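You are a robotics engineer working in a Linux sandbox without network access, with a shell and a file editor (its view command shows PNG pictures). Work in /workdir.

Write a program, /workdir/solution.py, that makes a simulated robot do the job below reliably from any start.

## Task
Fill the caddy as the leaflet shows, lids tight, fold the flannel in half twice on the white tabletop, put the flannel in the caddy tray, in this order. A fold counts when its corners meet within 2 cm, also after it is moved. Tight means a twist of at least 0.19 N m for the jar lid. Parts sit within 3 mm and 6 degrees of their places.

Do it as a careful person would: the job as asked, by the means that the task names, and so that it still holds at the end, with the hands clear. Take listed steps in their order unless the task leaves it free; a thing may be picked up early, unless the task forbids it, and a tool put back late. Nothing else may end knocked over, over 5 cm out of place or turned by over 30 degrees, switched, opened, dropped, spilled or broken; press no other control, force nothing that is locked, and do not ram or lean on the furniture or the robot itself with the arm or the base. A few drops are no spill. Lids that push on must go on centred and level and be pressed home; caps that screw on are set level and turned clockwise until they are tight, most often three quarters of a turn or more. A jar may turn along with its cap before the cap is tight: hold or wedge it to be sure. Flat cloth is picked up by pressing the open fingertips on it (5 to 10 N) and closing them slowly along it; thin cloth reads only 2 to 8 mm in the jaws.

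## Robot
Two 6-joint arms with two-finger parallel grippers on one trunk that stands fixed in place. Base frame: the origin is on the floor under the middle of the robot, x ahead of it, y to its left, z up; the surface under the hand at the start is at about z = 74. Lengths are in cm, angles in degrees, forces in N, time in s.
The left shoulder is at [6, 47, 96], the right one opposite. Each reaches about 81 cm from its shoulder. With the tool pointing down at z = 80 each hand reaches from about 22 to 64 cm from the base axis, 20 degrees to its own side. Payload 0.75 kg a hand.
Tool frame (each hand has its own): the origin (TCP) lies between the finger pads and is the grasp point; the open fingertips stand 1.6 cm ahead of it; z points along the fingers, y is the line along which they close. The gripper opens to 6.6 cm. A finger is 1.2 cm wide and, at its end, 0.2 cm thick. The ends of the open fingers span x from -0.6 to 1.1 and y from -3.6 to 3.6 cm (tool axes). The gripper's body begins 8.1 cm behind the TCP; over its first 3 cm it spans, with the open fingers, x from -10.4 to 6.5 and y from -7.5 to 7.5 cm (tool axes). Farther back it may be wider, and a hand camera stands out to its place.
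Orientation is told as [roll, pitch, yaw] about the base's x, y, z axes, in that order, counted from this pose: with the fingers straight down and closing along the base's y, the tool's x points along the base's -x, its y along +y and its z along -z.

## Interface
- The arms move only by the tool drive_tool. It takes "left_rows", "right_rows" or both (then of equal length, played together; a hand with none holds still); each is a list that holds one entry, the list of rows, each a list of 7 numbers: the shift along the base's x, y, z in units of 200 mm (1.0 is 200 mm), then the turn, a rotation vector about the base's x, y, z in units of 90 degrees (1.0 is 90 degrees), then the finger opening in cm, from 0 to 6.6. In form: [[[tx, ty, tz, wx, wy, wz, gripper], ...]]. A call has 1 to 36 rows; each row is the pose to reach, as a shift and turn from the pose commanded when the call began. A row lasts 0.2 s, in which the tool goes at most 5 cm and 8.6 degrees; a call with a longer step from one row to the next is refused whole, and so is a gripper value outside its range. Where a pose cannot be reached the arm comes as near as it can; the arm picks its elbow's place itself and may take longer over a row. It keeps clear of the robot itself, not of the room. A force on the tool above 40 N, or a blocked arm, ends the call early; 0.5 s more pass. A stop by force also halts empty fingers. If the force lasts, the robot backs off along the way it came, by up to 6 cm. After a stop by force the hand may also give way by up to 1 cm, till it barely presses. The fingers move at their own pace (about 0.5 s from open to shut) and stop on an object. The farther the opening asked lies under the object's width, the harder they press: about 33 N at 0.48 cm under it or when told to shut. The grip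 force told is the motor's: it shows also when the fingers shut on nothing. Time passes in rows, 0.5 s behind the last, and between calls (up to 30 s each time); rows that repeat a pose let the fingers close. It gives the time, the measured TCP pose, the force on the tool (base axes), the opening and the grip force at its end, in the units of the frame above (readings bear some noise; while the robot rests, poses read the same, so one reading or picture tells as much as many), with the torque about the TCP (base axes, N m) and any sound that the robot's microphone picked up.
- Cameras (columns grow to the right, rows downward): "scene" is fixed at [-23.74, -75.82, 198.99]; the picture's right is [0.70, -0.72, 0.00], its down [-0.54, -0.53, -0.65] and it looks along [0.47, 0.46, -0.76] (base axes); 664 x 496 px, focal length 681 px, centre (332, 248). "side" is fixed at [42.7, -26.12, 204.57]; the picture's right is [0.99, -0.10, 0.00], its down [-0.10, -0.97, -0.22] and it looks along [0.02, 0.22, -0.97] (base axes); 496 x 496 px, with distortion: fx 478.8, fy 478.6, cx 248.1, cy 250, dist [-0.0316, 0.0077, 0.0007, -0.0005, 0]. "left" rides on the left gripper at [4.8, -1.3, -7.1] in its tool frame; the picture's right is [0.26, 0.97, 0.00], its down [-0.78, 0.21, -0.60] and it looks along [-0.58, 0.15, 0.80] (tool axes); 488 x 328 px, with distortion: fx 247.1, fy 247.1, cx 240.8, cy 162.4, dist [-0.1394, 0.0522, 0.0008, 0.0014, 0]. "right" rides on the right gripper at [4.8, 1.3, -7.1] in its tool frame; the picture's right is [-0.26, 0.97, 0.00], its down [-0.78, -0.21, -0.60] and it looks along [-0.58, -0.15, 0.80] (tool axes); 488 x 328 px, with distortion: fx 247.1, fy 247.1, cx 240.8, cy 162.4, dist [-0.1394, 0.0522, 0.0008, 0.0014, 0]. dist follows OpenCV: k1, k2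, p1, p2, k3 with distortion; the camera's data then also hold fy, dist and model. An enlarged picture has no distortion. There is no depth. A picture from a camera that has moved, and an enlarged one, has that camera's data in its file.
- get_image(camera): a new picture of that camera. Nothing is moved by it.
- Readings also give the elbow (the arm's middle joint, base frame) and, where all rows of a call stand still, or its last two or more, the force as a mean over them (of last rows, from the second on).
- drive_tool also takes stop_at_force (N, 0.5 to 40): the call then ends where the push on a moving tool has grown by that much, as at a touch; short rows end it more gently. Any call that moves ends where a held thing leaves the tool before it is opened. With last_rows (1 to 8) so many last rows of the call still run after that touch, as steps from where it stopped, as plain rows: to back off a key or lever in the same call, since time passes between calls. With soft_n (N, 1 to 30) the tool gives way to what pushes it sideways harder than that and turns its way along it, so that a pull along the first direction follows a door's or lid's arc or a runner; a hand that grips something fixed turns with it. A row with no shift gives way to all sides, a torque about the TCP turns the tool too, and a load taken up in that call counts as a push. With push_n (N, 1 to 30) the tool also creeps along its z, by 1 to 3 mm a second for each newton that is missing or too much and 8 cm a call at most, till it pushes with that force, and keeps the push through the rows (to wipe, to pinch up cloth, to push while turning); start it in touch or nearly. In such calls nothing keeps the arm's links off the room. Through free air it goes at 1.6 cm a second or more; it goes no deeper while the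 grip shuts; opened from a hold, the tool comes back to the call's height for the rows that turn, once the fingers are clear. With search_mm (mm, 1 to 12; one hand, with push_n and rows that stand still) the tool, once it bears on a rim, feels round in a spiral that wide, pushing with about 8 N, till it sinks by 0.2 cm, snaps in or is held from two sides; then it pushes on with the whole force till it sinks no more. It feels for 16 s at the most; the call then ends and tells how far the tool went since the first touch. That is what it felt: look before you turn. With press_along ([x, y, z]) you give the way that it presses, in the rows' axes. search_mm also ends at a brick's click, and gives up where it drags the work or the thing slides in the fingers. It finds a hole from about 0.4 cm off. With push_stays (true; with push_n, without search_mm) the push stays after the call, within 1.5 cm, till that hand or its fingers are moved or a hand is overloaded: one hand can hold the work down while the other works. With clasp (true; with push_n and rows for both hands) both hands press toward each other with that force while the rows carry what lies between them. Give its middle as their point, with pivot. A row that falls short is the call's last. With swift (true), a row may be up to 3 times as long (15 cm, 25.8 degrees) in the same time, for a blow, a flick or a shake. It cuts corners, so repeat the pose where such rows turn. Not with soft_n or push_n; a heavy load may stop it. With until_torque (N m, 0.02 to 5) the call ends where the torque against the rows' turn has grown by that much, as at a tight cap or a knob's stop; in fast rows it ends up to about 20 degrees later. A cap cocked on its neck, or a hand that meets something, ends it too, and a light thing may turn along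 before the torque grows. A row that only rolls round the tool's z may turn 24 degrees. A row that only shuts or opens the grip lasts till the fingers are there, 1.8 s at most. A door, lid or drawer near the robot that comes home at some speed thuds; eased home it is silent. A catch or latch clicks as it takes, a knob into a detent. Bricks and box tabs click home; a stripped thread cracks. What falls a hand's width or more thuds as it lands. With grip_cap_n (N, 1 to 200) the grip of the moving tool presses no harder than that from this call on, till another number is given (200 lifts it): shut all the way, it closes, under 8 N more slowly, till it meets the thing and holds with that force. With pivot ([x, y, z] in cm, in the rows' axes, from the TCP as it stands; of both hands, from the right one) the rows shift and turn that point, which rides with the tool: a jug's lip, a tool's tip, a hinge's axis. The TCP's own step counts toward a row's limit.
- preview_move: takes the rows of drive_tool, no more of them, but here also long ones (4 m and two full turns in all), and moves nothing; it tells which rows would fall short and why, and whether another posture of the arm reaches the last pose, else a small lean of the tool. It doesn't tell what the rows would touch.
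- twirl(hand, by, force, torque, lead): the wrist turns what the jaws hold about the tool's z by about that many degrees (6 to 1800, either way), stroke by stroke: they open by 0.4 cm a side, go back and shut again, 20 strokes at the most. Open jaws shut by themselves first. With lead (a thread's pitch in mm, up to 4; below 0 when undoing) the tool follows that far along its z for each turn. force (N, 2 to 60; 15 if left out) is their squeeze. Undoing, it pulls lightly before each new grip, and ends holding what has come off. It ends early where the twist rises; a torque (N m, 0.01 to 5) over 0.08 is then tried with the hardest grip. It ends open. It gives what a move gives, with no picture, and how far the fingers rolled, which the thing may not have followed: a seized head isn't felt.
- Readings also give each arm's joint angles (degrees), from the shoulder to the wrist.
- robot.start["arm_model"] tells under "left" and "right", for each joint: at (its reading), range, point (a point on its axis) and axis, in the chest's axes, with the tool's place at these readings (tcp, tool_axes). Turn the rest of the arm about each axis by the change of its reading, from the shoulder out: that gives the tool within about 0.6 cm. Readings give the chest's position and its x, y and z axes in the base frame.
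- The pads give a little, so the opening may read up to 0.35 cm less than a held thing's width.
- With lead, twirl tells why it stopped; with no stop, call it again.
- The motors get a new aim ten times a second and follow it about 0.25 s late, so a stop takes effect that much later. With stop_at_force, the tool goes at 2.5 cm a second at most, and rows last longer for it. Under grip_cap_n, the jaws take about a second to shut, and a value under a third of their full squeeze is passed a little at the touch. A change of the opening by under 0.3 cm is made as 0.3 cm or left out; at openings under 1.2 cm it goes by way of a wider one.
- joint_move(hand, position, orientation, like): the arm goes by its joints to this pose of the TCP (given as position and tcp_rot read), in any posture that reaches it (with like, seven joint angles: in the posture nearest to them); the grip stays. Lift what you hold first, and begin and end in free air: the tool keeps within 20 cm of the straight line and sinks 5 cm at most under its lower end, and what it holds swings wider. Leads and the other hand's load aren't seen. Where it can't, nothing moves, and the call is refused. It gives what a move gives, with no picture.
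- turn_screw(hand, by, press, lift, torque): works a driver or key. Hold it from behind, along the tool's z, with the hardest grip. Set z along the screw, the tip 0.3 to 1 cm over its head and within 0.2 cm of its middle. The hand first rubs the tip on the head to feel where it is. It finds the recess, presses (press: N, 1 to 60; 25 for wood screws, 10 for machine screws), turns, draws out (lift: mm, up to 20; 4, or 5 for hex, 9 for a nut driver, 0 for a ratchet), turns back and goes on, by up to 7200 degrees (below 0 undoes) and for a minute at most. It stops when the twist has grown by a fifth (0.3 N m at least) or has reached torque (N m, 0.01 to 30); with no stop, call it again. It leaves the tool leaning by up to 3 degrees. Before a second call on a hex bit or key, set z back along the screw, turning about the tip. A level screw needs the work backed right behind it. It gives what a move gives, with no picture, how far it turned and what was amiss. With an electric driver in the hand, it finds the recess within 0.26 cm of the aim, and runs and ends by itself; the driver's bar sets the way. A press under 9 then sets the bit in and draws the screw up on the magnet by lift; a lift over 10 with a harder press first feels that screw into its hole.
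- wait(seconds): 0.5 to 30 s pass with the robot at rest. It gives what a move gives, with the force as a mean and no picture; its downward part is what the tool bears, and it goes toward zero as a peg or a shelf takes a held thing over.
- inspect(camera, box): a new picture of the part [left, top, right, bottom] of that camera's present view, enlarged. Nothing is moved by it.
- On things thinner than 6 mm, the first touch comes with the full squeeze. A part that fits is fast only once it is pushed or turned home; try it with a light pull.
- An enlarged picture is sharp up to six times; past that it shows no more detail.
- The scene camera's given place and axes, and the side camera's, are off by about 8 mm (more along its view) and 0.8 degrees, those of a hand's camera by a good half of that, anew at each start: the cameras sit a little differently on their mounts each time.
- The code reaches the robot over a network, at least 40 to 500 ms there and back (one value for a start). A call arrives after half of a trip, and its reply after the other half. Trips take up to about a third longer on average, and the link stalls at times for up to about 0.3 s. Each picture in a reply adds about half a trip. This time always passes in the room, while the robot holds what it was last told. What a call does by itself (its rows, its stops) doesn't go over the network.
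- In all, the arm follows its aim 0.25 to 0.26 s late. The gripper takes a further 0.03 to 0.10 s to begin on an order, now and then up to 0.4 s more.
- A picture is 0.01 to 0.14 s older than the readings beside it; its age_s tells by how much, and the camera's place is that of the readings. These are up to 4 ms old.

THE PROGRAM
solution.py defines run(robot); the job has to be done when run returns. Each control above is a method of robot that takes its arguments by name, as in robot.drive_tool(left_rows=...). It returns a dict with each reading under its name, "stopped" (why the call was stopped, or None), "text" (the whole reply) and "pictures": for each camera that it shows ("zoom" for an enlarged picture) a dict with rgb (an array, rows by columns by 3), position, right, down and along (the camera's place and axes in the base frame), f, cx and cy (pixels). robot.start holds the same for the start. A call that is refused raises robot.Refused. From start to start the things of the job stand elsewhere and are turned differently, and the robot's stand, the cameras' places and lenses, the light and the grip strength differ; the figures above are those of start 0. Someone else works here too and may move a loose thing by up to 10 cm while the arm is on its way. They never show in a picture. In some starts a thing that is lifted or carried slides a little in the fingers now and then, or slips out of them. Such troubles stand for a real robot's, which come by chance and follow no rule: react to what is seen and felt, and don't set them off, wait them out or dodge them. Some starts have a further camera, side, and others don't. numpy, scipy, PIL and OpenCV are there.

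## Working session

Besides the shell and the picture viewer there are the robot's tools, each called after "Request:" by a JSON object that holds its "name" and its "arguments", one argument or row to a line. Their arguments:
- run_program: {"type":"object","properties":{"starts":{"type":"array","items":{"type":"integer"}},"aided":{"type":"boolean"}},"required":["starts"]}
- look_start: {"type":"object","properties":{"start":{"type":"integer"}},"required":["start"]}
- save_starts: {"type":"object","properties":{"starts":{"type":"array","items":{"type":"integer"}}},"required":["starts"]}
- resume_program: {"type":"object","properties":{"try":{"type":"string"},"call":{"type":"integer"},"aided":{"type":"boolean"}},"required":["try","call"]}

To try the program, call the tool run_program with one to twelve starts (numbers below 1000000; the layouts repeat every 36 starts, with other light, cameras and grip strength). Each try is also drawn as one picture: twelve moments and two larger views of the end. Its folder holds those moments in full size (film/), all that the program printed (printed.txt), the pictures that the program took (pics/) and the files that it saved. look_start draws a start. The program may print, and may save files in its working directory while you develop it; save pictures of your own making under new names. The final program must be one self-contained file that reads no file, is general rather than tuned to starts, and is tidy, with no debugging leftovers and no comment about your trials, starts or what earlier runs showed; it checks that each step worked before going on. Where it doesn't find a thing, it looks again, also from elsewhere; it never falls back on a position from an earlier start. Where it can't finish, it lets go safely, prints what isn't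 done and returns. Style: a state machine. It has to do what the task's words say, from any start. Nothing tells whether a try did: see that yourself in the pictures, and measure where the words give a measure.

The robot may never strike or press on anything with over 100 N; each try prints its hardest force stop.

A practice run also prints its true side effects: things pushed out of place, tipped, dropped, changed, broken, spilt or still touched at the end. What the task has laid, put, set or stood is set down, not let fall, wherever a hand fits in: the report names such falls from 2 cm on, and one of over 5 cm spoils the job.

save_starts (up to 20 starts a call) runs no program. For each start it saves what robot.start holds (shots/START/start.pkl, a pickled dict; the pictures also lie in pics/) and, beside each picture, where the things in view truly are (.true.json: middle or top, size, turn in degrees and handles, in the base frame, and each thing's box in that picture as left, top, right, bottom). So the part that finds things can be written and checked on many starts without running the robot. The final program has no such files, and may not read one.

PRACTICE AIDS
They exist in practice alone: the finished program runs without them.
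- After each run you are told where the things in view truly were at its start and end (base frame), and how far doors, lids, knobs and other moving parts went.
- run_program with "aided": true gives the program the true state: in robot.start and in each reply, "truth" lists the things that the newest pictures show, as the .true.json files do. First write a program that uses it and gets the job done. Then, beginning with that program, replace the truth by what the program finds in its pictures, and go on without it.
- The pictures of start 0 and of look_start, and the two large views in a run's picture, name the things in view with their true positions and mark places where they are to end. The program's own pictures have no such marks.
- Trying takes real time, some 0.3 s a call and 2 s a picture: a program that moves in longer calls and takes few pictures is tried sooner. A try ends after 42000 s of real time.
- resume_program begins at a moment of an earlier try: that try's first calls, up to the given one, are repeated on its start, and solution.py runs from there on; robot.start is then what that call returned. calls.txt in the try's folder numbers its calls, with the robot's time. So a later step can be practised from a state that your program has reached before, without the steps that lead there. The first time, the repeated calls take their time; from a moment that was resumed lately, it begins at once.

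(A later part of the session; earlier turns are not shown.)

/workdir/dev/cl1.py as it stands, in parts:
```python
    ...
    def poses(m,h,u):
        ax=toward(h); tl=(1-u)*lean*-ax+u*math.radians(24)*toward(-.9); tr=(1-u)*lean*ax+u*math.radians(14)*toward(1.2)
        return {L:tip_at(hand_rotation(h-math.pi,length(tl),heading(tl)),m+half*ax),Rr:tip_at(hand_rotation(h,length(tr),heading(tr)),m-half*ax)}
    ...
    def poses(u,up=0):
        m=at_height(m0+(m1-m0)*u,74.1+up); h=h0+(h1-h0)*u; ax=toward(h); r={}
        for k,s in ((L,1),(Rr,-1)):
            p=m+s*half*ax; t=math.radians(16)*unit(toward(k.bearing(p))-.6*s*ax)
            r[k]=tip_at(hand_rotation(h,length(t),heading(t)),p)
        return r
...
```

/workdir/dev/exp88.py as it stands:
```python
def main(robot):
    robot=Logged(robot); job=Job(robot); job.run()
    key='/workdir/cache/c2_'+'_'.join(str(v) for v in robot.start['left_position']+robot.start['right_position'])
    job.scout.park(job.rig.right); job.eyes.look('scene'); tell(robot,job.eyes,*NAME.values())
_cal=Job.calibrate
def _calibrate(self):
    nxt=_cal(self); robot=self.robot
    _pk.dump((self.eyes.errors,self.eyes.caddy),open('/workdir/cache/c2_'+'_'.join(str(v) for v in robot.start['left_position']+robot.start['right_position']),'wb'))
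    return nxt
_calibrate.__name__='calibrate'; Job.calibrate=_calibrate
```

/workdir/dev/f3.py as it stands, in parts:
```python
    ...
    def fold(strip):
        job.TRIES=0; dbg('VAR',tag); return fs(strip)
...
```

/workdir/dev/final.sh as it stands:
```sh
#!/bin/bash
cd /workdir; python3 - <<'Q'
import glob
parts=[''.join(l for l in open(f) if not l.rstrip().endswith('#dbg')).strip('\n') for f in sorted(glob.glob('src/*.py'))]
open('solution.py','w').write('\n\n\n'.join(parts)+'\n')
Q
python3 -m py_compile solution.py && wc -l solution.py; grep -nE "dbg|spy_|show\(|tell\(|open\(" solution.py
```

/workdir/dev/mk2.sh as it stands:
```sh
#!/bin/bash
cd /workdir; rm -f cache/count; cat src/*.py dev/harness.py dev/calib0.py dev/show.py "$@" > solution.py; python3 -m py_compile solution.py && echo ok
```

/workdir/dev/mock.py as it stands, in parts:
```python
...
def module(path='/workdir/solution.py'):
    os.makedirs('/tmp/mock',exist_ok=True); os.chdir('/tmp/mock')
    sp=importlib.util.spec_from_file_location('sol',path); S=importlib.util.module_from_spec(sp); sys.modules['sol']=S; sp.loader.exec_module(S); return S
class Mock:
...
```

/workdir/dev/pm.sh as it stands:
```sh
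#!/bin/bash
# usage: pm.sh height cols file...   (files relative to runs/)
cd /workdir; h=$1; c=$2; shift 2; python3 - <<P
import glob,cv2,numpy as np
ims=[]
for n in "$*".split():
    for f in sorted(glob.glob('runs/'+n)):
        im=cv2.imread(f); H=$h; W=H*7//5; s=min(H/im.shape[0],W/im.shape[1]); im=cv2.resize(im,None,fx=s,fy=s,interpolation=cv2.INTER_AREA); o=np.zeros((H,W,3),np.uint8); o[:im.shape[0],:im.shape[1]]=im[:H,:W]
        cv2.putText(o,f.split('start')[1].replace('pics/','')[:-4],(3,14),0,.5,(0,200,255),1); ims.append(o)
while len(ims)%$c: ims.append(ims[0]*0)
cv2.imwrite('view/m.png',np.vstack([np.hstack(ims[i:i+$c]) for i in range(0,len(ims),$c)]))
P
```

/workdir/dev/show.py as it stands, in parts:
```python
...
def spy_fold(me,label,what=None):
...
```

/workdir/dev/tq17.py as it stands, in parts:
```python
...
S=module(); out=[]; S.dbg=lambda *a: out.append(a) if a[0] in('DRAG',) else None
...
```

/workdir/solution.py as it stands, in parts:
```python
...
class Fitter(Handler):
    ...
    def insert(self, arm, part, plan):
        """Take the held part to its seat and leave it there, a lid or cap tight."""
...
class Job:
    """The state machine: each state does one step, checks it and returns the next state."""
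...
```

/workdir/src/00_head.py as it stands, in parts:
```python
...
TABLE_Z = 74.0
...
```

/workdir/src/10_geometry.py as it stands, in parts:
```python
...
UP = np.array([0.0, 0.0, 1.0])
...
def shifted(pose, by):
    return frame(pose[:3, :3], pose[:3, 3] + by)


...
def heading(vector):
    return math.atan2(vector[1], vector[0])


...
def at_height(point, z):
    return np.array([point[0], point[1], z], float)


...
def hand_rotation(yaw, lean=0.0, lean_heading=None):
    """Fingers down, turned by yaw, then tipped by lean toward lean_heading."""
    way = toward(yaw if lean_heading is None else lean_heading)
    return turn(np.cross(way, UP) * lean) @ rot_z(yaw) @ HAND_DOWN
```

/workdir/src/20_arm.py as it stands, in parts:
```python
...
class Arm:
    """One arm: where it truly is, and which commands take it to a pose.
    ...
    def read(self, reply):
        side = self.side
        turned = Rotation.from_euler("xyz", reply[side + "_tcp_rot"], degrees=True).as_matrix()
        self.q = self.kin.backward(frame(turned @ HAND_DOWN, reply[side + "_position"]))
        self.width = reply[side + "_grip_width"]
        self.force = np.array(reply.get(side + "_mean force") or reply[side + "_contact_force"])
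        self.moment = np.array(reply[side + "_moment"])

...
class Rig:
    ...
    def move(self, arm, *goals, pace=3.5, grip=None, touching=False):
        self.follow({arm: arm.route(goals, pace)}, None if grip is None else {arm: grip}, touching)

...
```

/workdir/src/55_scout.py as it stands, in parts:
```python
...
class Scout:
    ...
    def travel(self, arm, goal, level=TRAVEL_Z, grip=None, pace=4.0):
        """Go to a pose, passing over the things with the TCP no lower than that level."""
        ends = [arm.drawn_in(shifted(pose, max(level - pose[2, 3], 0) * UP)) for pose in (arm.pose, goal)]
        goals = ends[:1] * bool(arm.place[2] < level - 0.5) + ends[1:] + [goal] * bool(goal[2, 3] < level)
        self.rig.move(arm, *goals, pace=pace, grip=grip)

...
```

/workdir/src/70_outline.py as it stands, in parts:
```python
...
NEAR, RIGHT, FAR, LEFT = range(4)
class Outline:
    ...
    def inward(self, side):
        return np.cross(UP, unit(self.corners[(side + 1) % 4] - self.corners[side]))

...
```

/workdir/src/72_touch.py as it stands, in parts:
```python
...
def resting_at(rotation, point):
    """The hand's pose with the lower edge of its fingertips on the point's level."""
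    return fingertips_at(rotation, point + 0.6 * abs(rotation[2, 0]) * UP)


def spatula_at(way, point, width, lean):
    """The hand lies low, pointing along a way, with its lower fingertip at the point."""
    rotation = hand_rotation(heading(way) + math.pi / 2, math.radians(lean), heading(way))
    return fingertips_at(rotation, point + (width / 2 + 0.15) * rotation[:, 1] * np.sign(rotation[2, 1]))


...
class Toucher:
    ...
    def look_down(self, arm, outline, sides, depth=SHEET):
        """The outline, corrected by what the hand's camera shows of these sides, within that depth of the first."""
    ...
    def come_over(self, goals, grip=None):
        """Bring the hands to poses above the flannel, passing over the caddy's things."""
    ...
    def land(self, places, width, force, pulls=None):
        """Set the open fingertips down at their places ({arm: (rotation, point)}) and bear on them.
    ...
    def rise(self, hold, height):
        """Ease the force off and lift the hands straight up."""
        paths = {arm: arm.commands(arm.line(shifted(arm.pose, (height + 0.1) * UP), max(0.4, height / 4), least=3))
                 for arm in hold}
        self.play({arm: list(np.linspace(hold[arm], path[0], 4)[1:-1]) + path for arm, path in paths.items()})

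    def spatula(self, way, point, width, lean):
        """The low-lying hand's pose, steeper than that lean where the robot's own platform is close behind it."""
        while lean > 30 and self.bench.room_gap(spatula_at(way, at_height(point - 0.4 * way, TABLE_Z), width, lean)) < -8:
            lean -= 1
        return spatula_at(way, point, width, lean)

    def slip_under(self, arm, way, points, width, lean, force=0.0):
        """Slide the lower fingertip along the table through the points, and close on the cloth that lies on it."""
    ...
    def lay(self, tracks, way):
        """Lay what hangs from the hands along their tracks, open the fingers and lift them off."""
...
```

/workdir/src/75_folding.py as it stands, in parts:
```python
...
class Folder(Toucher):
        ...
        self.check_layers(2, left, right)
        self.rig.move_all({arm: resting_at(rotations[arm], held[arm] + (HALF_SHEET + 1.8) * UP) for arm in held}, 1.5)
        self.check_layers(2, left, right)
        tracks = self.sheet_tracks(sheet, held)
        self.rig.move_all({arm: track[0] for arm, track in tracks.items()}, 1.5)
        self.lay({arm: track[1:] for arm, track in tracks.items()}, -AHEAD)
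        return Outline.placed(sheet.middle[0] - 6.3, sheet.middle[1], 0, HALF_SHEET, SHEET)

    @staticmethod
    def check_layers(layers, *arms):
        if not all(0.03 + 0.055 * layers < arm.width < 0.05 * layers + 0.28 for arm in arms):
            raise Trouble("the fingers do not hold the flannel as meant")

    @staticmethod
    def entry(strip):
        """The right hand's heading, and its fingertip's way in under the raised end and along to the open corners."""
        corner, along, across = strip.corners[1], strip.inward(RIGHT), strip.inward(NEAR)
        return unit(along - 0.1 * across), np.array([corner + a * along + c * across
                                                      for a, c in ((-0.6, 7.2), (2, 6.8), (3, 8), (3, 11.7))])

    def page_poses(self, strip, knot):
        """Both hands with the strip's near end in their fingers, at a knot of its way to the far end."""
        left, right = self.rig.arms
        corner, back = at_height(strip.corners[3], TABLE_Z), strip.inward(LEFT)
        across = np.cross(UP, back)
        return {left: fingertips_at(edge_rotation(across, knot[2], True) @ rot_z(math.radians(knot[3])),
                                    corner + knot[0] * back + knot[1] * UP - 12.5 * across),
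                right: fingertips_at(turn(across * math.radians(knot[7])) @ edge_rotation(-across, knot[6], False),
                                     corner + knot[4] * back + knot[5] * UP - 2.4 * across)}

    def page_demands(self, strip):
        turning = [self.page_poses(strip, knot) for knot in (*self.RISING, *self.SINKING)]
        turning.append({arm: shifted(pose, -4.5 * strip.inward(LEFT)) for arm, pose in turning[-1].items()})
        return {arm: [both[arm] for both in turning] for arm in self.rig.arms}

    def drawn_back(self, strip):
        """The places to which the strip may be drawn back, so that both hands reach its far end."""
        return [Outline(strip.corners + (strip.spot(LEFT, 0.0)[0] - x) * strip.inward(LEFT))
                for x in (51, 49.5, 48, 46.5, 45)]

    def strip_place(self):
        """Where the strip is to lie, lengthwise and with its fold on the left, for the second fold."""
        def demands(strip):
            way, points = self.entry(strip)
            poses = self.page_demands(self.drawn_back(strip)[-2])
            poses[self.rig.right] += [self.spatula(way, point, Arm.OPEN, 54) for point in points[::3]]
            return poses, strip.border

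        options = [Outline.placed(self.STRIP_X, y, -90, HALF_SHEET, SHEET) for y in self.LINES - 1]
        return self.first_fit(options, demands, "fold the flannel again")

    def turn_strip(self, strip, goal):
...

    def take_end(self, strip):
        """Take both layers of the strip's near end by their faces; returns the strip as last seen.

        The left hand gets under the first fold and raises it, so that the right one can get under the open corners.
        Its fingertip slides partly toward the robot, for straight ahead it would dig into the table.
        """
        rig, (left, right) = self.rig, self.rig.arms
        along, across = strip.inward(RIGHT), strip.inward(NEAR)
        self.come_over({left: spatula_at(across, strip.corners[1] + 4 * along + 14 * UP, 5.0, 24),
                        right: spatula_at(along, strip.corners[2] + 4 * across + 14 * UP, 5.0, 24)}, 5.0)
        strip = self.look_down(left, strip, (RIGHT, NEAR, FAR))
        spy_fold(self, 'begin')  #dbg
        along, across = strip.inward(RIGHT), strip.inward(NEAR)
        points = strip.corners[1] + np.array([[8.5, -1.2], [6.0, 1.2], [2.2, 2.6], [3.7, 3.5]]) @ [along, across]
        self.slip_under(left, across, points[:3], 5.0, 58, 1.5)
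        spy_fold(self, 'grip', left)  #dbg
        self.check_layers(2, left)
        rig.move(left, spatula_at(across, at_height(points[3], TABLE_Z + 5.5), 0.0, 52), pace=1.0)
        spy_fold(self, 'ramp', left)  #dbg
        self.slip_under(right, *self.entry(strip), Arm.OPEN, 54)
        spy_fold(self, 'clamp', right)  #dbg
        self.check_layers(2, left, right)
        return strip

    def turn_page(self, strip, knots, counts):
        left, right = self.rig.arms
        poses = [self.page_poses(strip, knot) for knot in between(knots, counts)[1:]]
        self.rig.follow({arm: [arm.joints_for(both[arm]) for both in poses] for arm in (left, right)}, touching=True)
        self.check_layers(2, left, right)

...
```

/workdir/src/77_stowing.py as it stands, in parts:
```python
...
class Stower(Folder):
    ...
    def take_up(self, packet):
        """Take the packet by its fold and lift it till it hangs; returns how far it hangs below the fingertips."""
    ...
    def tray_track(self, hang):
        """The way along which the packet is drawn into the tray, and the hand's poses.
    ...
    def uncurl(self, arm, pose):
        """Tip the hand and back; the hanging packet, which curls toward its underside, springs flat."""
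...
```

```bash
cd /workdir && grep -E "^(VAR|X |SLID|SCOOP)" runs/154_*/debug.txt | cut -c1-200; dev/pm.sh 330 2 154_start7228/y1.jpg 154_start7228/y2.jpg; cat dev/tq17.py | head -50
```

```text
VAR {'hold': (4.5, 7)}
SLID left [ 5.2 -4.1 -9.3] [-0.11  0.08 -0.15]
SCOOP left 0.33 0.23
X width 0.23 moved [0.  0.1 0.  0.  0.2 0. ]
import sys,json,glob; sys.path.insert(0,'/workdir/dev')
from mock import *
S=module(); out=[]; S.dbg=lambda *a: out.append(a) if a[0] in('DRAG',) else None
def truth(n):
    f=(glob.glob(f'/workdir/shots/{n}/*scene*.true.json')+glob.glob(f'/workdir/shots/{n}/*/*scene*.true.json'))[0]; return {t['name']:t for t in json.load(open(f))['things']}
for k,n in enumerate(map(int,sys.argv[1:]) if len(sys.argv)>1 else range(36)):
    m=Mock(S); J=S.Job(m); T=truth(n); c=T['caddy']; J.eyes.caddy=S.table_pose(*c['centre'][:2],c['yaw']); J.bench.seated=list(S.PARTS); F=J.folder; out.clear(); s='%2d'%n
    F.check_layers=lambda *a:None; F.look_down=lambda arm,o,*a:o; S.spy_stow=S.spy_slide=S.spy_fold=lambda *a:None; low=[9,9,9]; drv=m.drive_tool; ob=J.bench.obstacles()
    def d(**kw):
        r=drv(**kw); low[:]=np.minimum(low,[min(S.carry(P,PTS)[:,2].min() for P in m.P.values())-74,min(S.hand_gap(S.carry(S.inverse(P),ob),6) for P in m.P.values()),min(J.bench.room_gap(P) for P in m.P.values())]); return r
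    m.drive_tool=d
    try:
        C=np.array(T['flannel']['own_corners']); C[:,2]=74.1; a=F.sheet_place(); F.spread(S.Outline(C),a); st=F.fold_sheet(a); b=F.strip_place(); s+=' B %.1f'%b.middle[1]; J.scout.park(J.rig.right); F.turn_strip(st,b); J.scout.park(J.rig.right); J.scout.park(J.rig.left); p=F.fold_strip(b); s+=' E %.1f'%(p.middle[0]+7.4); p=S.Outline.placed(p.middle[0]+1,p.middle[1]+1,8,14.85,14.85); g=F.packet_place(p); s+=' P %s'%('stay' if g is p else S.table_values(g.pose).round()); g is p or F.slide_packet(p,g); F.tray_track(F.take_up(g))
    except S.Trouble as e: s+=' !! '+str(e)
    print(s,str([a[3] for a in out]).replace(', 1.0','').replace(' ',''),'body/obst/room',np.round(low,1))
```

View /workdir/view/m.png

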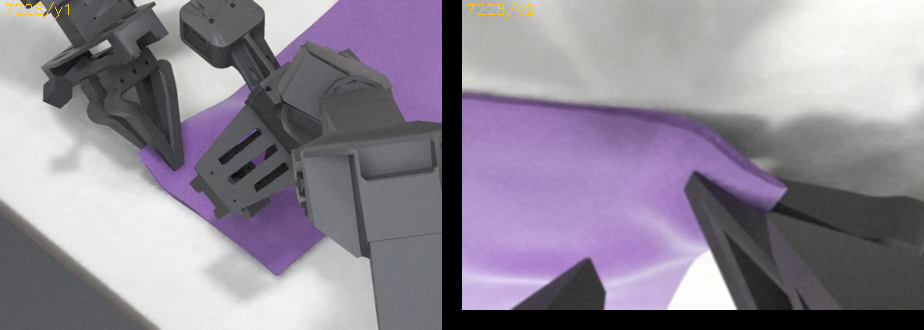

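```bash
cd /workdir && python3 - <<'Q'
p='src/75_folding.py'; s=open(p).read()
old=s[s.index("    def take_end(self, strip):"):s.index("    def turn_page(")]
new='''    @staticmethod
    def pinning_place(strip):
        """How and where the right hand holds the strip down while the left one gets under its fold."""
        along, across = strip.inward(RIGHT), strip.inward(NEAR)
        return hand_rotation(heading(-across), math.radians(30)), strip.corners[1] + 4.5 * along + 7 * across + 0.2 * UP

    def take_end(self, strip):
        """Take both layers of the strip's near end by their faces; returns the strip as last seen.

        The left hand gets under the first fold and raises it, so that the right one can get under the open corners.
        Its fingertip slides partly toward the robot, for straight ahead it would dig into the table.
        """
        rig, (left, right) = self.rig, self.rig.arms
        along, across = strip.inward(RIGHT), strip.inward(NEAR)
        self.come_over({left: spatula_at(across, strip.corners[1] + 4 * along + 14 * UP, 5.0, 24),
                        right: shifted(resting_at(*self.pinning_place(strip)), 14 * UP + 9 * across)}, 5.0)
        strip = self.look_down(left, strip, (RIGHT, NEAR, FAR))
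        spy_fold(self, 'begin')  #dbg
        along, across = strip.inward(RIGHT), strip.inward(NEAR)
        points = strip.corners[1] + np.array([[8.5, -1.2], [6.0, 1.2], [2.2, 2.6], [3.7, 3.5]]) @ [along, across]
        rig.move(left, spatula_at(across, points[0] + 8 * UP, 5.0, 52))
        hold, _ = self.land({right: self.pinning_place(strip)}, 4.0, 3.0)
        self.slip_under(left, across, points[:3], 5.0, 58, 1.5)
        self.rise(hold, 5.0)
        spy_fold(self, 'grip', left)  #dbg
        self.check_layers(2, left)
        way, entry = self.entry(strip)
        rig.move(right, spatula_at(way, entry[0] + 6 * across + 11 * UP, 5.0, 35))
        rig.move(left, spatula_at(across, at_height(points[3], TABLE_Z + 5.5), 0.0, 52), pace=1.0)
        spy_fold(self, 'ramp', left)  #dbg
        self.slip_under(right, way, entry, Arm.OPEN, 54)
        spy_fold(self, 'clamp', right)  #dbg
        self.check_layers(2, left, right)
        return strip

'''
s=s.replace(old,new)
s=s.replace('''            poses[self.rig.right] += [self.spatula(way, point, Arm.OPEN, 54) for point in points[::3]]
''','''            poses[self.rig.right] += [self.spatula(way, point, Arm.OPEN, 54) for point in points[::3]]
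            poses[self.rig.right].append(resting_at(*self.pinning_place(strip)))
''')
open(p,'w').write(s)
p='dev/tq17.py'; s=open(p).read()
s=s.replace("if a[0] in('DRAG',)","if a[0] in('TRAY','UNCURL')").replace("F.tray_track(F.take_up(g))","w,t=F.tray_track(F.take_up(g)); J.scout.travel(J.rig.right,S.shifted(t[0],3*S.UP),99); F.uncurl(J.rig.right,S.shifted(t[0],3*S.UP)); F.lay({J.rig.right:t},w)").replace("str([a[3] for a in out]).replace(', 1.0','').replace(' ','')","[np.round(x).astype(int).tolist() for a in out for x in a[1:]]")
open(p,'w').write(s)
Q
dev/mk2.sh dev/exp88.py; (python3 dev/tq17.py $(seq 0 17) > /tmp/a.txt & python3 dev/tq17.py $(seq 18 35) > /tmp/b.txt; wait); cat /tmp/a.txt /tmp/b.txt | grep -v HANDS; cat /tmp/a.txt /tmp/b.txt | grep HANDS | sort | uniq -c | sort -rn | head -5
```

```text
ok
 0 B 2.0 E 51.0 P stay [[-1, 0], [-1, 0, 0], -30] body/obst/room [-1.5  1.4 -9. ]
 1 B 0.0 E 51.0 P stay [[-1, 0], [-1, 0, 0], -30] body/obst/room [-1.7  1.4 -9. ]
 2 B 5.0 E 49.5 P stay [[1, 0], [-1, 0, 0], -14] body/obst/room [-1.8  0.8 -9. ]
 3 B 4.0 E 51.0 P stay [[-1, 0], [-1, 0, 0], -14] body/obst/room [-1.7  1.2 -9. ]
 4 B 0.0 E 51.0 P stay [[-1, 0], [-1, 0, 0], -30] body/obst/room [-1.8  1.5 -9. ]
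 5 B 5.0 E 49.5 P stay [[-1, 0], [-1, 0, 0], -30] body/obst/room [-1.8  1.4 -9. ]
REACH right [ 57.3 -32.7  98.8] [ 16.  45.  34.  -1. 106. -97.]
 6 B 5.0 E 49.5 P stay [[1, 0], [-1, 0, 0]] body/obst/room [-1.9  1.  -9. ]
REACH right [ 57.3 -31.   98.8] [ 17.  47.  30.   2. 108. -66.]
REACH right [ 57.8 -30.9  96.3] [ 17.  48.  33.   2. 104. -66.]
 7 B 3.0 E 51.0 P stay [[-1, 0], [-1, 0, 0]] body/obst/room [-1.6  1.3 -9. ]
 8 B 3.0 E 51.0 P stay [[-1, 0], [-1, 0, 0], -30] body/obst/room [-1.6  1.1 -9. ]
 9 B 0.0 E 51.0 P stay [[1, 0], [-1, 0, 0], -30] body/obst/room [-1.7  0.9 -9. ]
10 B 1.0 E 51.0 P stay [[-1, 0], [-1, 0, 0], -22] body/obst/room [-1.6  1.1 -9. ]
11 B 0.0 E 51.0 P stay [[-1, 0], [-1, 0, 0], -30] body/obst/room [-1.6  1.5 -9. ]
12 B 4.0 E 51.0 P stay [[-1, 0], [-1, 0, 0], -14] body/obst/room [-1.7  1.5 -9. ]
13 B 1.0 E 51.0 P stay [[1, 0], [-1, 0, 0], -30] body/obst/room [-1.5  1.  -9. ]
REACH right [42.2  4.8 90.8] [ 61.  56.  31. -21.  79. -32.]
REACH right [37.1  0.8 98.7] [ 60.  45.  34.  -8.  95. -38.]
14 B 9.0 E 46.5 P [47.  5.  5.] [[1, 0], [-1, 0, 0], -22] body/obst/room [-2.3  1.1 -9. ]
15 B 0.0 E 51.0 P stay [[1, 0], [-1, 0, 0], -30] body/obst/room [-1.6  0.9 -9. ]
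16 B 0.0 E 51.0 P stay [[-1, 0], [-1, 0, 0], -30] body/obst/room [-1.6  1.4 -9. ]
17 B 0.0 E 51.0 P stay [[-1, 0], [-1, 0, 0], -30] body/obst/room [-1.5  1.5 -9. ]
18 B 0.0 E 51.0 P stay [[-1, 0], [-1, 0, 0], -30] body/obst/room [-1.5  1.5 -9. ]
19 B 2.0 E 51.0 P stay [[1, 0], [-1, 0, 0], -30] body/obst/room [-1.6  1.1 -9. ]
20 B 0.0 E 51.0 P stay [[-1, 0], [-1, 0, 0], -30] body/obst/room [-1.7  1.2 -9. ]
21 B 4.0 E 51.0 P stay [[-1, 0], [-1, 0, 0]] body/obst/room [-1.7  1.2 -9. ]
22 B 4.0 E 51.0 P stay [[1, 0], [-1, 0, 0], -30] body/obst/room [-1.7  0.8 -9. ]
23 B 2.0 E 51.0 P stay [[-1, 0], [-1, 0, 0], -30] body/obst/room [-1.7  1.6 -9. ]
REACH right [42.2  4.8 90.8] [ 61.  56.  31. -21.  79. -32.]
REACH right [37.1  0.9 98.8] [ 60.  45.  34.  -8.  95. -38.]
24 B 8.0 E 46.5 P [47.  5.  5.] [[-1, 0], [-1, 0, 0], -30] body/obst/room [-2.2  1.4 -9. ]
25 B 0.0 E 51.0 P stay [[-1, 0], [-1, 0, 0], -30] body/obst/room [-1.7  1.3 -9. ]
26 B 0.0 E 51.0 P stay [[-1, 0], [-1, 0, 0], -30] body/obst/room [-1.6  1.4 -9. ]
27 B 0.0 E 51.0 P stay [[1, 0], [-1, 0, 0], -30] body/obst/room [-1.7  1.3 -9. ]
28 B 3.0 E 51.0 P stay [[-1, 0], [-1, 0, 0], -30] body/obst/room [-1.8  1.  -9. ]
29 B 2.0 E 51.0 P stay [[-1, 0], [-1, 0, 0], -30] body/obst/room [-1.8  0.9 -9. ]
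30 B 2.0 E 51.0 P stay [[-1, 0], [-1, 0, 0], -30] body/obst/room [-1.7  1.3 -9. ]
31 B 2.0 E 51.0 P stay [[1, 0], [-1, 0, 0], -30] body/obst/room [-1.6  1.1 -9. ]
32 B 4.0 E 51.0 P stay [[-1, 0], [-1, 0, 0]] body/obst/room [-1.7  0.7 -9. ]
33 B 0.0 E 51.0 P stay [[1, 0], [-1, 0, 0], -30] body/obst/room [-1.6  0.9 -9. ]
34 B 3.0 E 51.0 P stay [[1, 0], [-1, 0, 0], -22] body/obst/room [-1.9  1.3 -9. ]
35 B 3.0 E 51.0 P stay [[-1, 0], [-1, 0, 0], -30] body/obst/room [-1.5  1.2 -9. ]
     11 HANDS 0.0 (array([35.8,  4.8, 81.9]), array([32.5,  0.5, 80.6]))
     10 HANDS 0.0 (array([35.8,  4.8, 81.9]), array([32.6,  0.9, 78.7]))
      8 HANDS 0.0 (array([35.8,  4.8, 81.9]), array([32.9,  0.7, 76.5]))
      8 HANDS 0.0 (array([35.8,  4.8, 81.9]), array([32.7,  0.3, 77.7]))
      5 HANDS 0.0 (array([35.8,  8.9, 81.8]), array([32.9,  4.7, 76.4]))
```

```bash
cd /workdir && cat src/55_scout.py src/50_bench.py; grep -n "REACH" -B3 -A3 dev/mock.py | cut -c1-250
```

```text
# ---------------------------------------------------------------- looking for things

class Scout:
    """Moves the cameras about to calibrate the arms and to find caddy and parts."""

    TRAVEL_Z = TABLE_Z + 14.5

    def __init__(self, rig, eyes, bench):
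        self.rig, self.eyes, self.bench = rig, eyes, bench

    def travel(self, arm, goal, level=TRAVEL_Z, grip=None, pace=4.0):
        """Go to a pose, passing over the things with the TCP no lower than that level."""
        ends = [arm.drawn_in(shifted(pose, max(level - pose[2, 3], 0) * UP)) for pose in (arm.pose, goal)]
        goals = ends[:1] * bool(arm.place[2] < level - 0.5) + ends[1:] + [goal] * bool(goal[2, 3] < level)
        self.rig.move(arm, *goals, pace=pace, grip=grip)

    def park(self, arm):
        """Take a hand out of the other one's way."""
        place = np.array([30.0, 42.0, 102.0] if arm is self.rig.left else [28.0, -50.0, 102.0])
        if length(arm.place - place) > 3 and arm.place[1] * np.sign(place[1]) < 32:
            self.travel(arm, frame(hand_rotation(arm.bearing(place)), place), pace=4.5)

    def hover(self, arm, x, y, height):
        """Bring the camera as near above a point of the table as the arm gets; False if it cannot."""
        yaw = math.radians(-15 if arm is self.rig.left else 15)
        target = np.array([x, y, TABLE_Z])
        for lean in np.radians([0, 10, 20, 30, 40]):
            pose = aim_camera(arm, hand_rotation(yaw, lean, arm.bearing(target)), target, height + 8.0, 0.36)
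            if arm.reaches(pose, 36) and self.bench.room_gap(pose) > 0:
                if abs(y) < 25 or y * arm.kin.shoulder[1] < 0:
                    self.park(self.rig.other(arm))
                self.travel(arm, pose, pace=4.5)
                return True
        return False

    def overlook(self, arm, x, y, height=28.0):
        return self.eyes.look(arm.side) if self.hover(arm, x, y, height) else None

    def update(self, view, best):
        """Enter the parts that the picture shows better than best ({part: merit}) tells."""
        for part in PARTS:
            fit = None if part in self.bench.seated else self.bench.detect(view, part)
            if fit and merit(fit) > best.get(part, 0):
                best[part] = merit(fit)
                self.bench.put(part, fit.pose[:3, 3])

    def survey(self, wanted=PARTS):
        """Look over the table until the wanted parts are found, and chart it anew."""
        left, right = self.rig.arms
        self.bench.sharpness[:] = 0
        best = {}
        lookouts = [(right, 27, -5), (right, 42, -5), (left, 27, 18), (left, 30, 42), (left, 41, 36), (left, 53, 33),
                    (left, 50, 50), (left, 36, 54), (left, 24, 34), (left, 48, 18), (left, 60, 42), (right, 28, -25),
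                    (right, 54, -15)]
        for count, (arm, x, y) in enumerate(lookouts):
            if count >= 6 and all(part in best for part in wanted):
                break
            view = self.overlook(arm, x, y)
            if view:
                self.bench.chart(view)
                self.update(view, best)
                dbg('survey', arm.side, x, y, {p.name: round(m, 1) for p, m in best.items()})  #dbg
        missing = [part.name for part in wanted if part not in best]
        if missing:
            raise Trouble("not found: " + ", ".join(missing))

    def locate(self, arm, part):
        """Look from above where the part was last seen; failing that, everywhere."""
        best = {}
        view = self.overlook(arm, *self.bench.loose[part][:2], 20.0) if part in self.bench.loose else None
        if view:
            self.update(view, best)
        if part not in best:
            self.survey([part])

    def caddy_view(self, view, guess, least=35):
        """Take the caddy's stand from a picture, if that many of its edges pin it down near the guess."""
        last, self.eyes.caddy = self.eyes.caddy, guess
        self.bench.hide_parts(view)
        fit = sight_caddy(view, guess, 4.0)
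        dbg('caddy_view', fit.support, fit.count, table_values(fit.pose), fit.spread[[0, 1, 5]])  #dbg
        seen = (fit.support > 0.6 and fit.count > least and fit.spread[:2].max() < 0.6
                and angle_between(fit.pose[:3, 2], UP) < 7)
        self.eyes.caddy = table_pose(*table_values(fit.pose)) if seen else last
        return seen

    def caddy_unmoved(self, view):
        self.bench.hide_parts(view)
        fit = sight_caddy(view, self.eyes.caddy, 1.0)
        dbg('unmoved', fit.support, fit.count, fit.pose[:3, 3] - self.eyes.caddy[:3, 3])  #dbg
        return fit.support > 0.7 and fit.count > 12 and length(fit.pose[:2, 3] - self.eyes.caddy[:2, 3]) < 2.0

    def find_caddy(self, look=None, least=90, aside=0.0):
        """Search for the caddy anywhere on the right hand's side of the table, aiming that far to its right."""
        arm, last = self.rig.right, self.eyes.caddy
        near = [] if last is None else [tuple(last[:2, 3])]
        for x, y in near + [(42, -28), (50, -22), (36, -36), (52, -36), (34, -18)]:
            if self.hover(arm, x, y - aside, 32.0):
                view = look() if look else self.eyes.look(arm.side)
                if self.caddy_view(view, search_caddy(view, last), least):
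                    return
        raise Trouble("the caddy is not in sight")

    def calibrate(self):
        """Show the caddy to each hand's camera from many sides, and fit the arms to the pictures."""
        self.eyes.sightings = []
        self.find_caddy()
        for arm in (self.rig.right, self.rig.left):
            self.park(self.rig.other(arm))
            for pose in calibration_poses(arm, self.eyes.caddy, 8):
                self.rig.move(arm, pose, pace=4.5)
                radius, doubt = (26.0, 9.0) if self.eyes.count(arm) < 2 else (21.0, 5.0)
                view = self.eyes.look(arm.side, carry(self.eyes.caddy, 2 * UP), radius)
                self.eyes.note(arm, arm.q.copy(), view, doubt)
            self.eyes.reconcile()
            if self.eyes.count(arm) < 6 or self.eyes.count(self.rig.right) < 6:
                raise Trouble("the pictures of the caddy do not agree")
# ---------------------------------------------------------------- what stands where

# Where each part's foot belongs, in the caddy's frame.
SEATS = {part: np.array([*HOLES[hole][:2], HOLE_FLOOR + rise]) for part, hole, rise in (
    (JAR, "jar", 0.0), (SIEVE, "jar", 0.4), (LID, "jar", 4.5), (BOTTLE, "bottle", 0.0),
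    (CAP, "bottle", 7.7), (LOUPE, "loupe", 0.0), (BRUSH, "brush", 0.0))}
CADDY_RIM = with_height(rectangle(CADDY_HALF, 30)[0], CADDY_TOP)

# The gripper's rail, bracket, camera and wrist as boxes (tool axes): lowest and highest x, half width, back and front z.
HAND_BOXES = ((-3.5, 3.5, 7.5, -12.0, -8.1), (-10.4, 0.0, 3.5, -14.0, -8.1), (2.5, 6.8, 3.7, -11.0, -6.0),
              (-4.0, 4.0, 4.0, -24.0, -8.1))
HAND_CORNERS = np.array([(x, side * y, z) for x, y, z in (
    (-10.4, 4, -8.1), (-10.4, 3, -14), (6.8, 4, -6), (-3, 7.5, -8.1), (3, 7.5, -8.1), (0, 4, 1.6)) for side in (-1, 1)])


def box_points(boxes, count):
    return np.array([point for low, high, half, back, front in boxes for point in itertools.product(
        np.linspace(low, high, count), np.linspace(-half, half, count + 1), np.linspace(back, front, count))])


HAND_SKIN = box_points(HAND_BOXES, 4)

# What the robot keeps off its own platform and waist joints: rail, bracket, camera, open fingers and wrist.
GUARDED = box_points(((-1.1, 1.1, 6.7, -12.2, -7.6), (-10.4, 0.0, 3.5, -13.0, -9.3), (2.5, 4.8, 1.0, -11.0, -7.4),
                      (-1.1, 1.5, 4.8, -8.0, -1.8), (-3.0, 3.0, 3.0, -24.0, -9.0)), 6)
PLATFORM_EDGE, PLATFORM_TOP, WAIST_RADIUS = 19.4, 84.6, 10.0


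def hand_gap(points, width):
    """How far the hand, open that wide, stays from points given in its own frame."""
    x, y, z = points[:, 0], np.abs(points[:, 1]), points[:, 2]
    low, high, thick = (np.interp(-z, -FINGER[:, 0], FINGER[:, k]) for k in (1, 2, 3))
    boxes = ((low, high, width / 2 + thick, -8.1, FINGER[0, 0]), *HAND_BOXES)
    return min(np.max([a - x, x - b, y - half, back - z, z - front], axis=0).min(initial=9.0)
               for a, b, half, back, front in boxes)


class Bench:
    """The parts' places, and a map of where the tabletop is bare or covered by the flannel."""

    STEP = 0.4

    def __init__(self, eyes):
        self.eyes = eyes
        self.loose = {}
        self.seated = []
        self.grid = table_grid(self.STEP)
        self.bare = np.zeros(self.grid.shape[:2], bool)
        self.cloth = np.zeros(self.grid.shape[:2], bool)
        self.sharpness = np.zeros(self.grid.shape[:2])
        self.far = np.array([58.0, 62.0])

    def seat(self, part):
        return carry(self.eyes.caddy, SEATS[part])

    def standing(self, but=()):
        """Each known part with the place of its foot."""
        places = {**self.loose, **{part: self.seat(part) for part in self.seated}}
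        return {part: place for part, place in places.items() if part not in but}

    def hide_parts(self, view, but=()):
        for part, place in self.standing(but).items():
            view.hide(part.outline + place)

    def caddy_rim(self):
        return carry(self.eyes.caddy, CADDY_RIM)

    def obstacles(self, but=(), caddy=True):
        return np.vstack([self.caddy_rim() if caddy else np.zeros((0, 3))]
                         + [part.skin + place for part, place in self.standing(but).items()])

    def room_gap(self, pose):
        """How far the hand stays inside the space above the things; far below zero if it meets the robot."""
        x, y, z = carry(pose, HAND_CORNERS).T
        guarded = carry(pose, GUARDED)
        gap = min((guarded[:, ::2] - (PLATFORM_EDGE, PLATFORM_TOP)).max(1).min(),
                  *(length((guarded - arm.kin.shoulder)[:, :2]).min() - WAIST_RADIUS for arm in self.eyes.rig.arms))
        far = self.far[0] if self.eyes.caddy is None else max(self.far[0], self.caddy_rim()[:, 0].max() + 1.0)
        return -9.0 if gap < 0 else min((far + 0.3 * (z - TABLE_Z) - x).min() + 1.0, (self.far[1] - y).min() + 1.0,
                                        gap + 0.9)

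    def chart(self, view):
        """Enter what a picture shows of the tabletop, where it shows it best."""
        uv = view.project(self.grid)
        sight = self.grid - view.eye
        sharpness = ((sample(view.clear, uv) > 0.99) * (unit(sight) @ view.pose[:3, 2] > 0.6)
                     * np.abs(sight[..., 2]) / length(sight) ** 2)
        better = sharpness > self.sharpness
        self.bare[better] = sample(view.material("table"), uv)[better] > 0.5
        self.cloth[better] = sample(view.material("purple"), uv)[better] > 0.5
        self.sharpness[better] = sharpness[better]

    def cloth_under(self, part):
        """The flannel's middle if the part's foot reaches onto the flannel as charted, else None."""
        count, labels, stats, _ = cv2.connectedComponentsWithStats(self.cloth.astype(np.uint8))
        if count < 2:
            return None
        box = cv2.minAreaRect(self.grid[labels == 1 + stats[1:, cv2.CC_STAT_AREA].argmax(), :2].astype(np.float32))
        inside = cv2.pointPolygonTest(cv2.boxPoints(box), self.loose[part][:2].tolist(), True)
        dbg('UNDER', part.name, -inside - part.radius)  #dbg
        return at_height(box[0], TABLE_Z) if inside > -part.radius - self.STEP else None

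    def detect(self, view, part):
        """The best fit of a loose, upright part anywhere in the picture, or None."""
        fits = []
        for place in [p for p in colour_blobs(view, part)
                      if self.may_stand_at(p) and angle_between(view.eye - p, UP) < 52][:5]:
            fit = fit_standing(view, part, at_height(place, TABLE_Z), 1.0 + part.top / 5)
            if convinces(fit, part) and self.may_stand_at(fit.pose[:3, 3]):
                fits.append(fit)
        return max(fits, key=merit, default=None)

    def may_stand_at(self, place):
        in_caddy = np.all(np.abs(carry(inverse(self.eyes.caddy), place)[:2]) < CADDY_HALF)
        return 18.0 < place[0] < 72.0 and -45.0 < place[1] < 68.0 and not in_caddy

    def put(self, part, place):
        self.loose[part] = at_height(place, TABLE_Z)
        self.far = np.maximum(self.far, place[:2] + [part.radius + 2.0, 8.0])

    def free_spots(self, part):
        """Places where the part could stand within both hands' reach, the handiest first."""
        size = 2 * math.ceil((part.radius + 0.6) / self.STEP) + 1
        disc = cv2.getStructuringElement(cv2.MORPH_ELLIPSE, (size, size))
        bare = cv2.morphologyEx(self.bare.astype(np.uint8), cv2.MORPH_CLOSE, np.ones((3, 3), np.uint8))
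        on_bare, on_top = (cv2.erode(mask, disc)[::3, ::3] > 0 for mask in (bare, bare | self.cloth))
        spots = self.grid[::3, ::3]
        reach = np.max([length((spots - arm.kin.shoulder)[..., :2]) for arm in self.eyes.rig.arms], axis=0)
        cost = np.maximum(reach, 54.0) + 0.05 * reach + 12.0 * ~on_bare + np.maximum(26.0 - spots[..., 0], 0)
        for other, place in self.standing([part]).items():
            cost += 3.0 * np.maximum(5.0 + other.radius + part.radius / 2 - length((spots - place)[..., :2]), 0)
        off_caddy = (np.abs(carry(inverse(self.eyes.caddy), spots)[..., :2]) - CADDY_HALF).max(-1)
        usable = on_top & (reach < 64.0) & (off_caddy > part.radius + 2.5)
        return spots[usable][np.argsort(cost[usable])]
26-            for r in rows[0]:
27-                P=S.frame(S.turn(np.array(r[3:6])*math.pi/2)@base[:3,:3],base[:3,3]+20*np.array(r[:3])); q=a.kin.backward(P)
28-                tr[a.side].append(P)
29:                if np.any(q<a.kin.low) or np.any(q>a.kin.high) or q[2]<math.radians(34): print('REACH',a.side,P[:3,3].round(1),np.degrees(q).round())
30-            self.P[a.side]=P; self.g[a.side]=r[6]
31-        worst=9
32-        for k in range(max(map(len,tr.values()))):
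```

```bash
cd /workdir && python3 - <<'Q'
import sys; sys.path.insert(0,'dev')
from mock import *
S=module(); J=S.Job(Mock(S)); print(np.degrees(J.rig.right.kin.low),np.degrees(J.rig.right.kin.high))
Q
dev/final.sh; python3 -m pyflakes solution.py 2>&1 | head
```

```text
[-175. -104.    2. -175. -105. -175.] [175.  70. 178. 175. 126. 175.]
2435 solution.py
python3.13: No module named pyflakes
```

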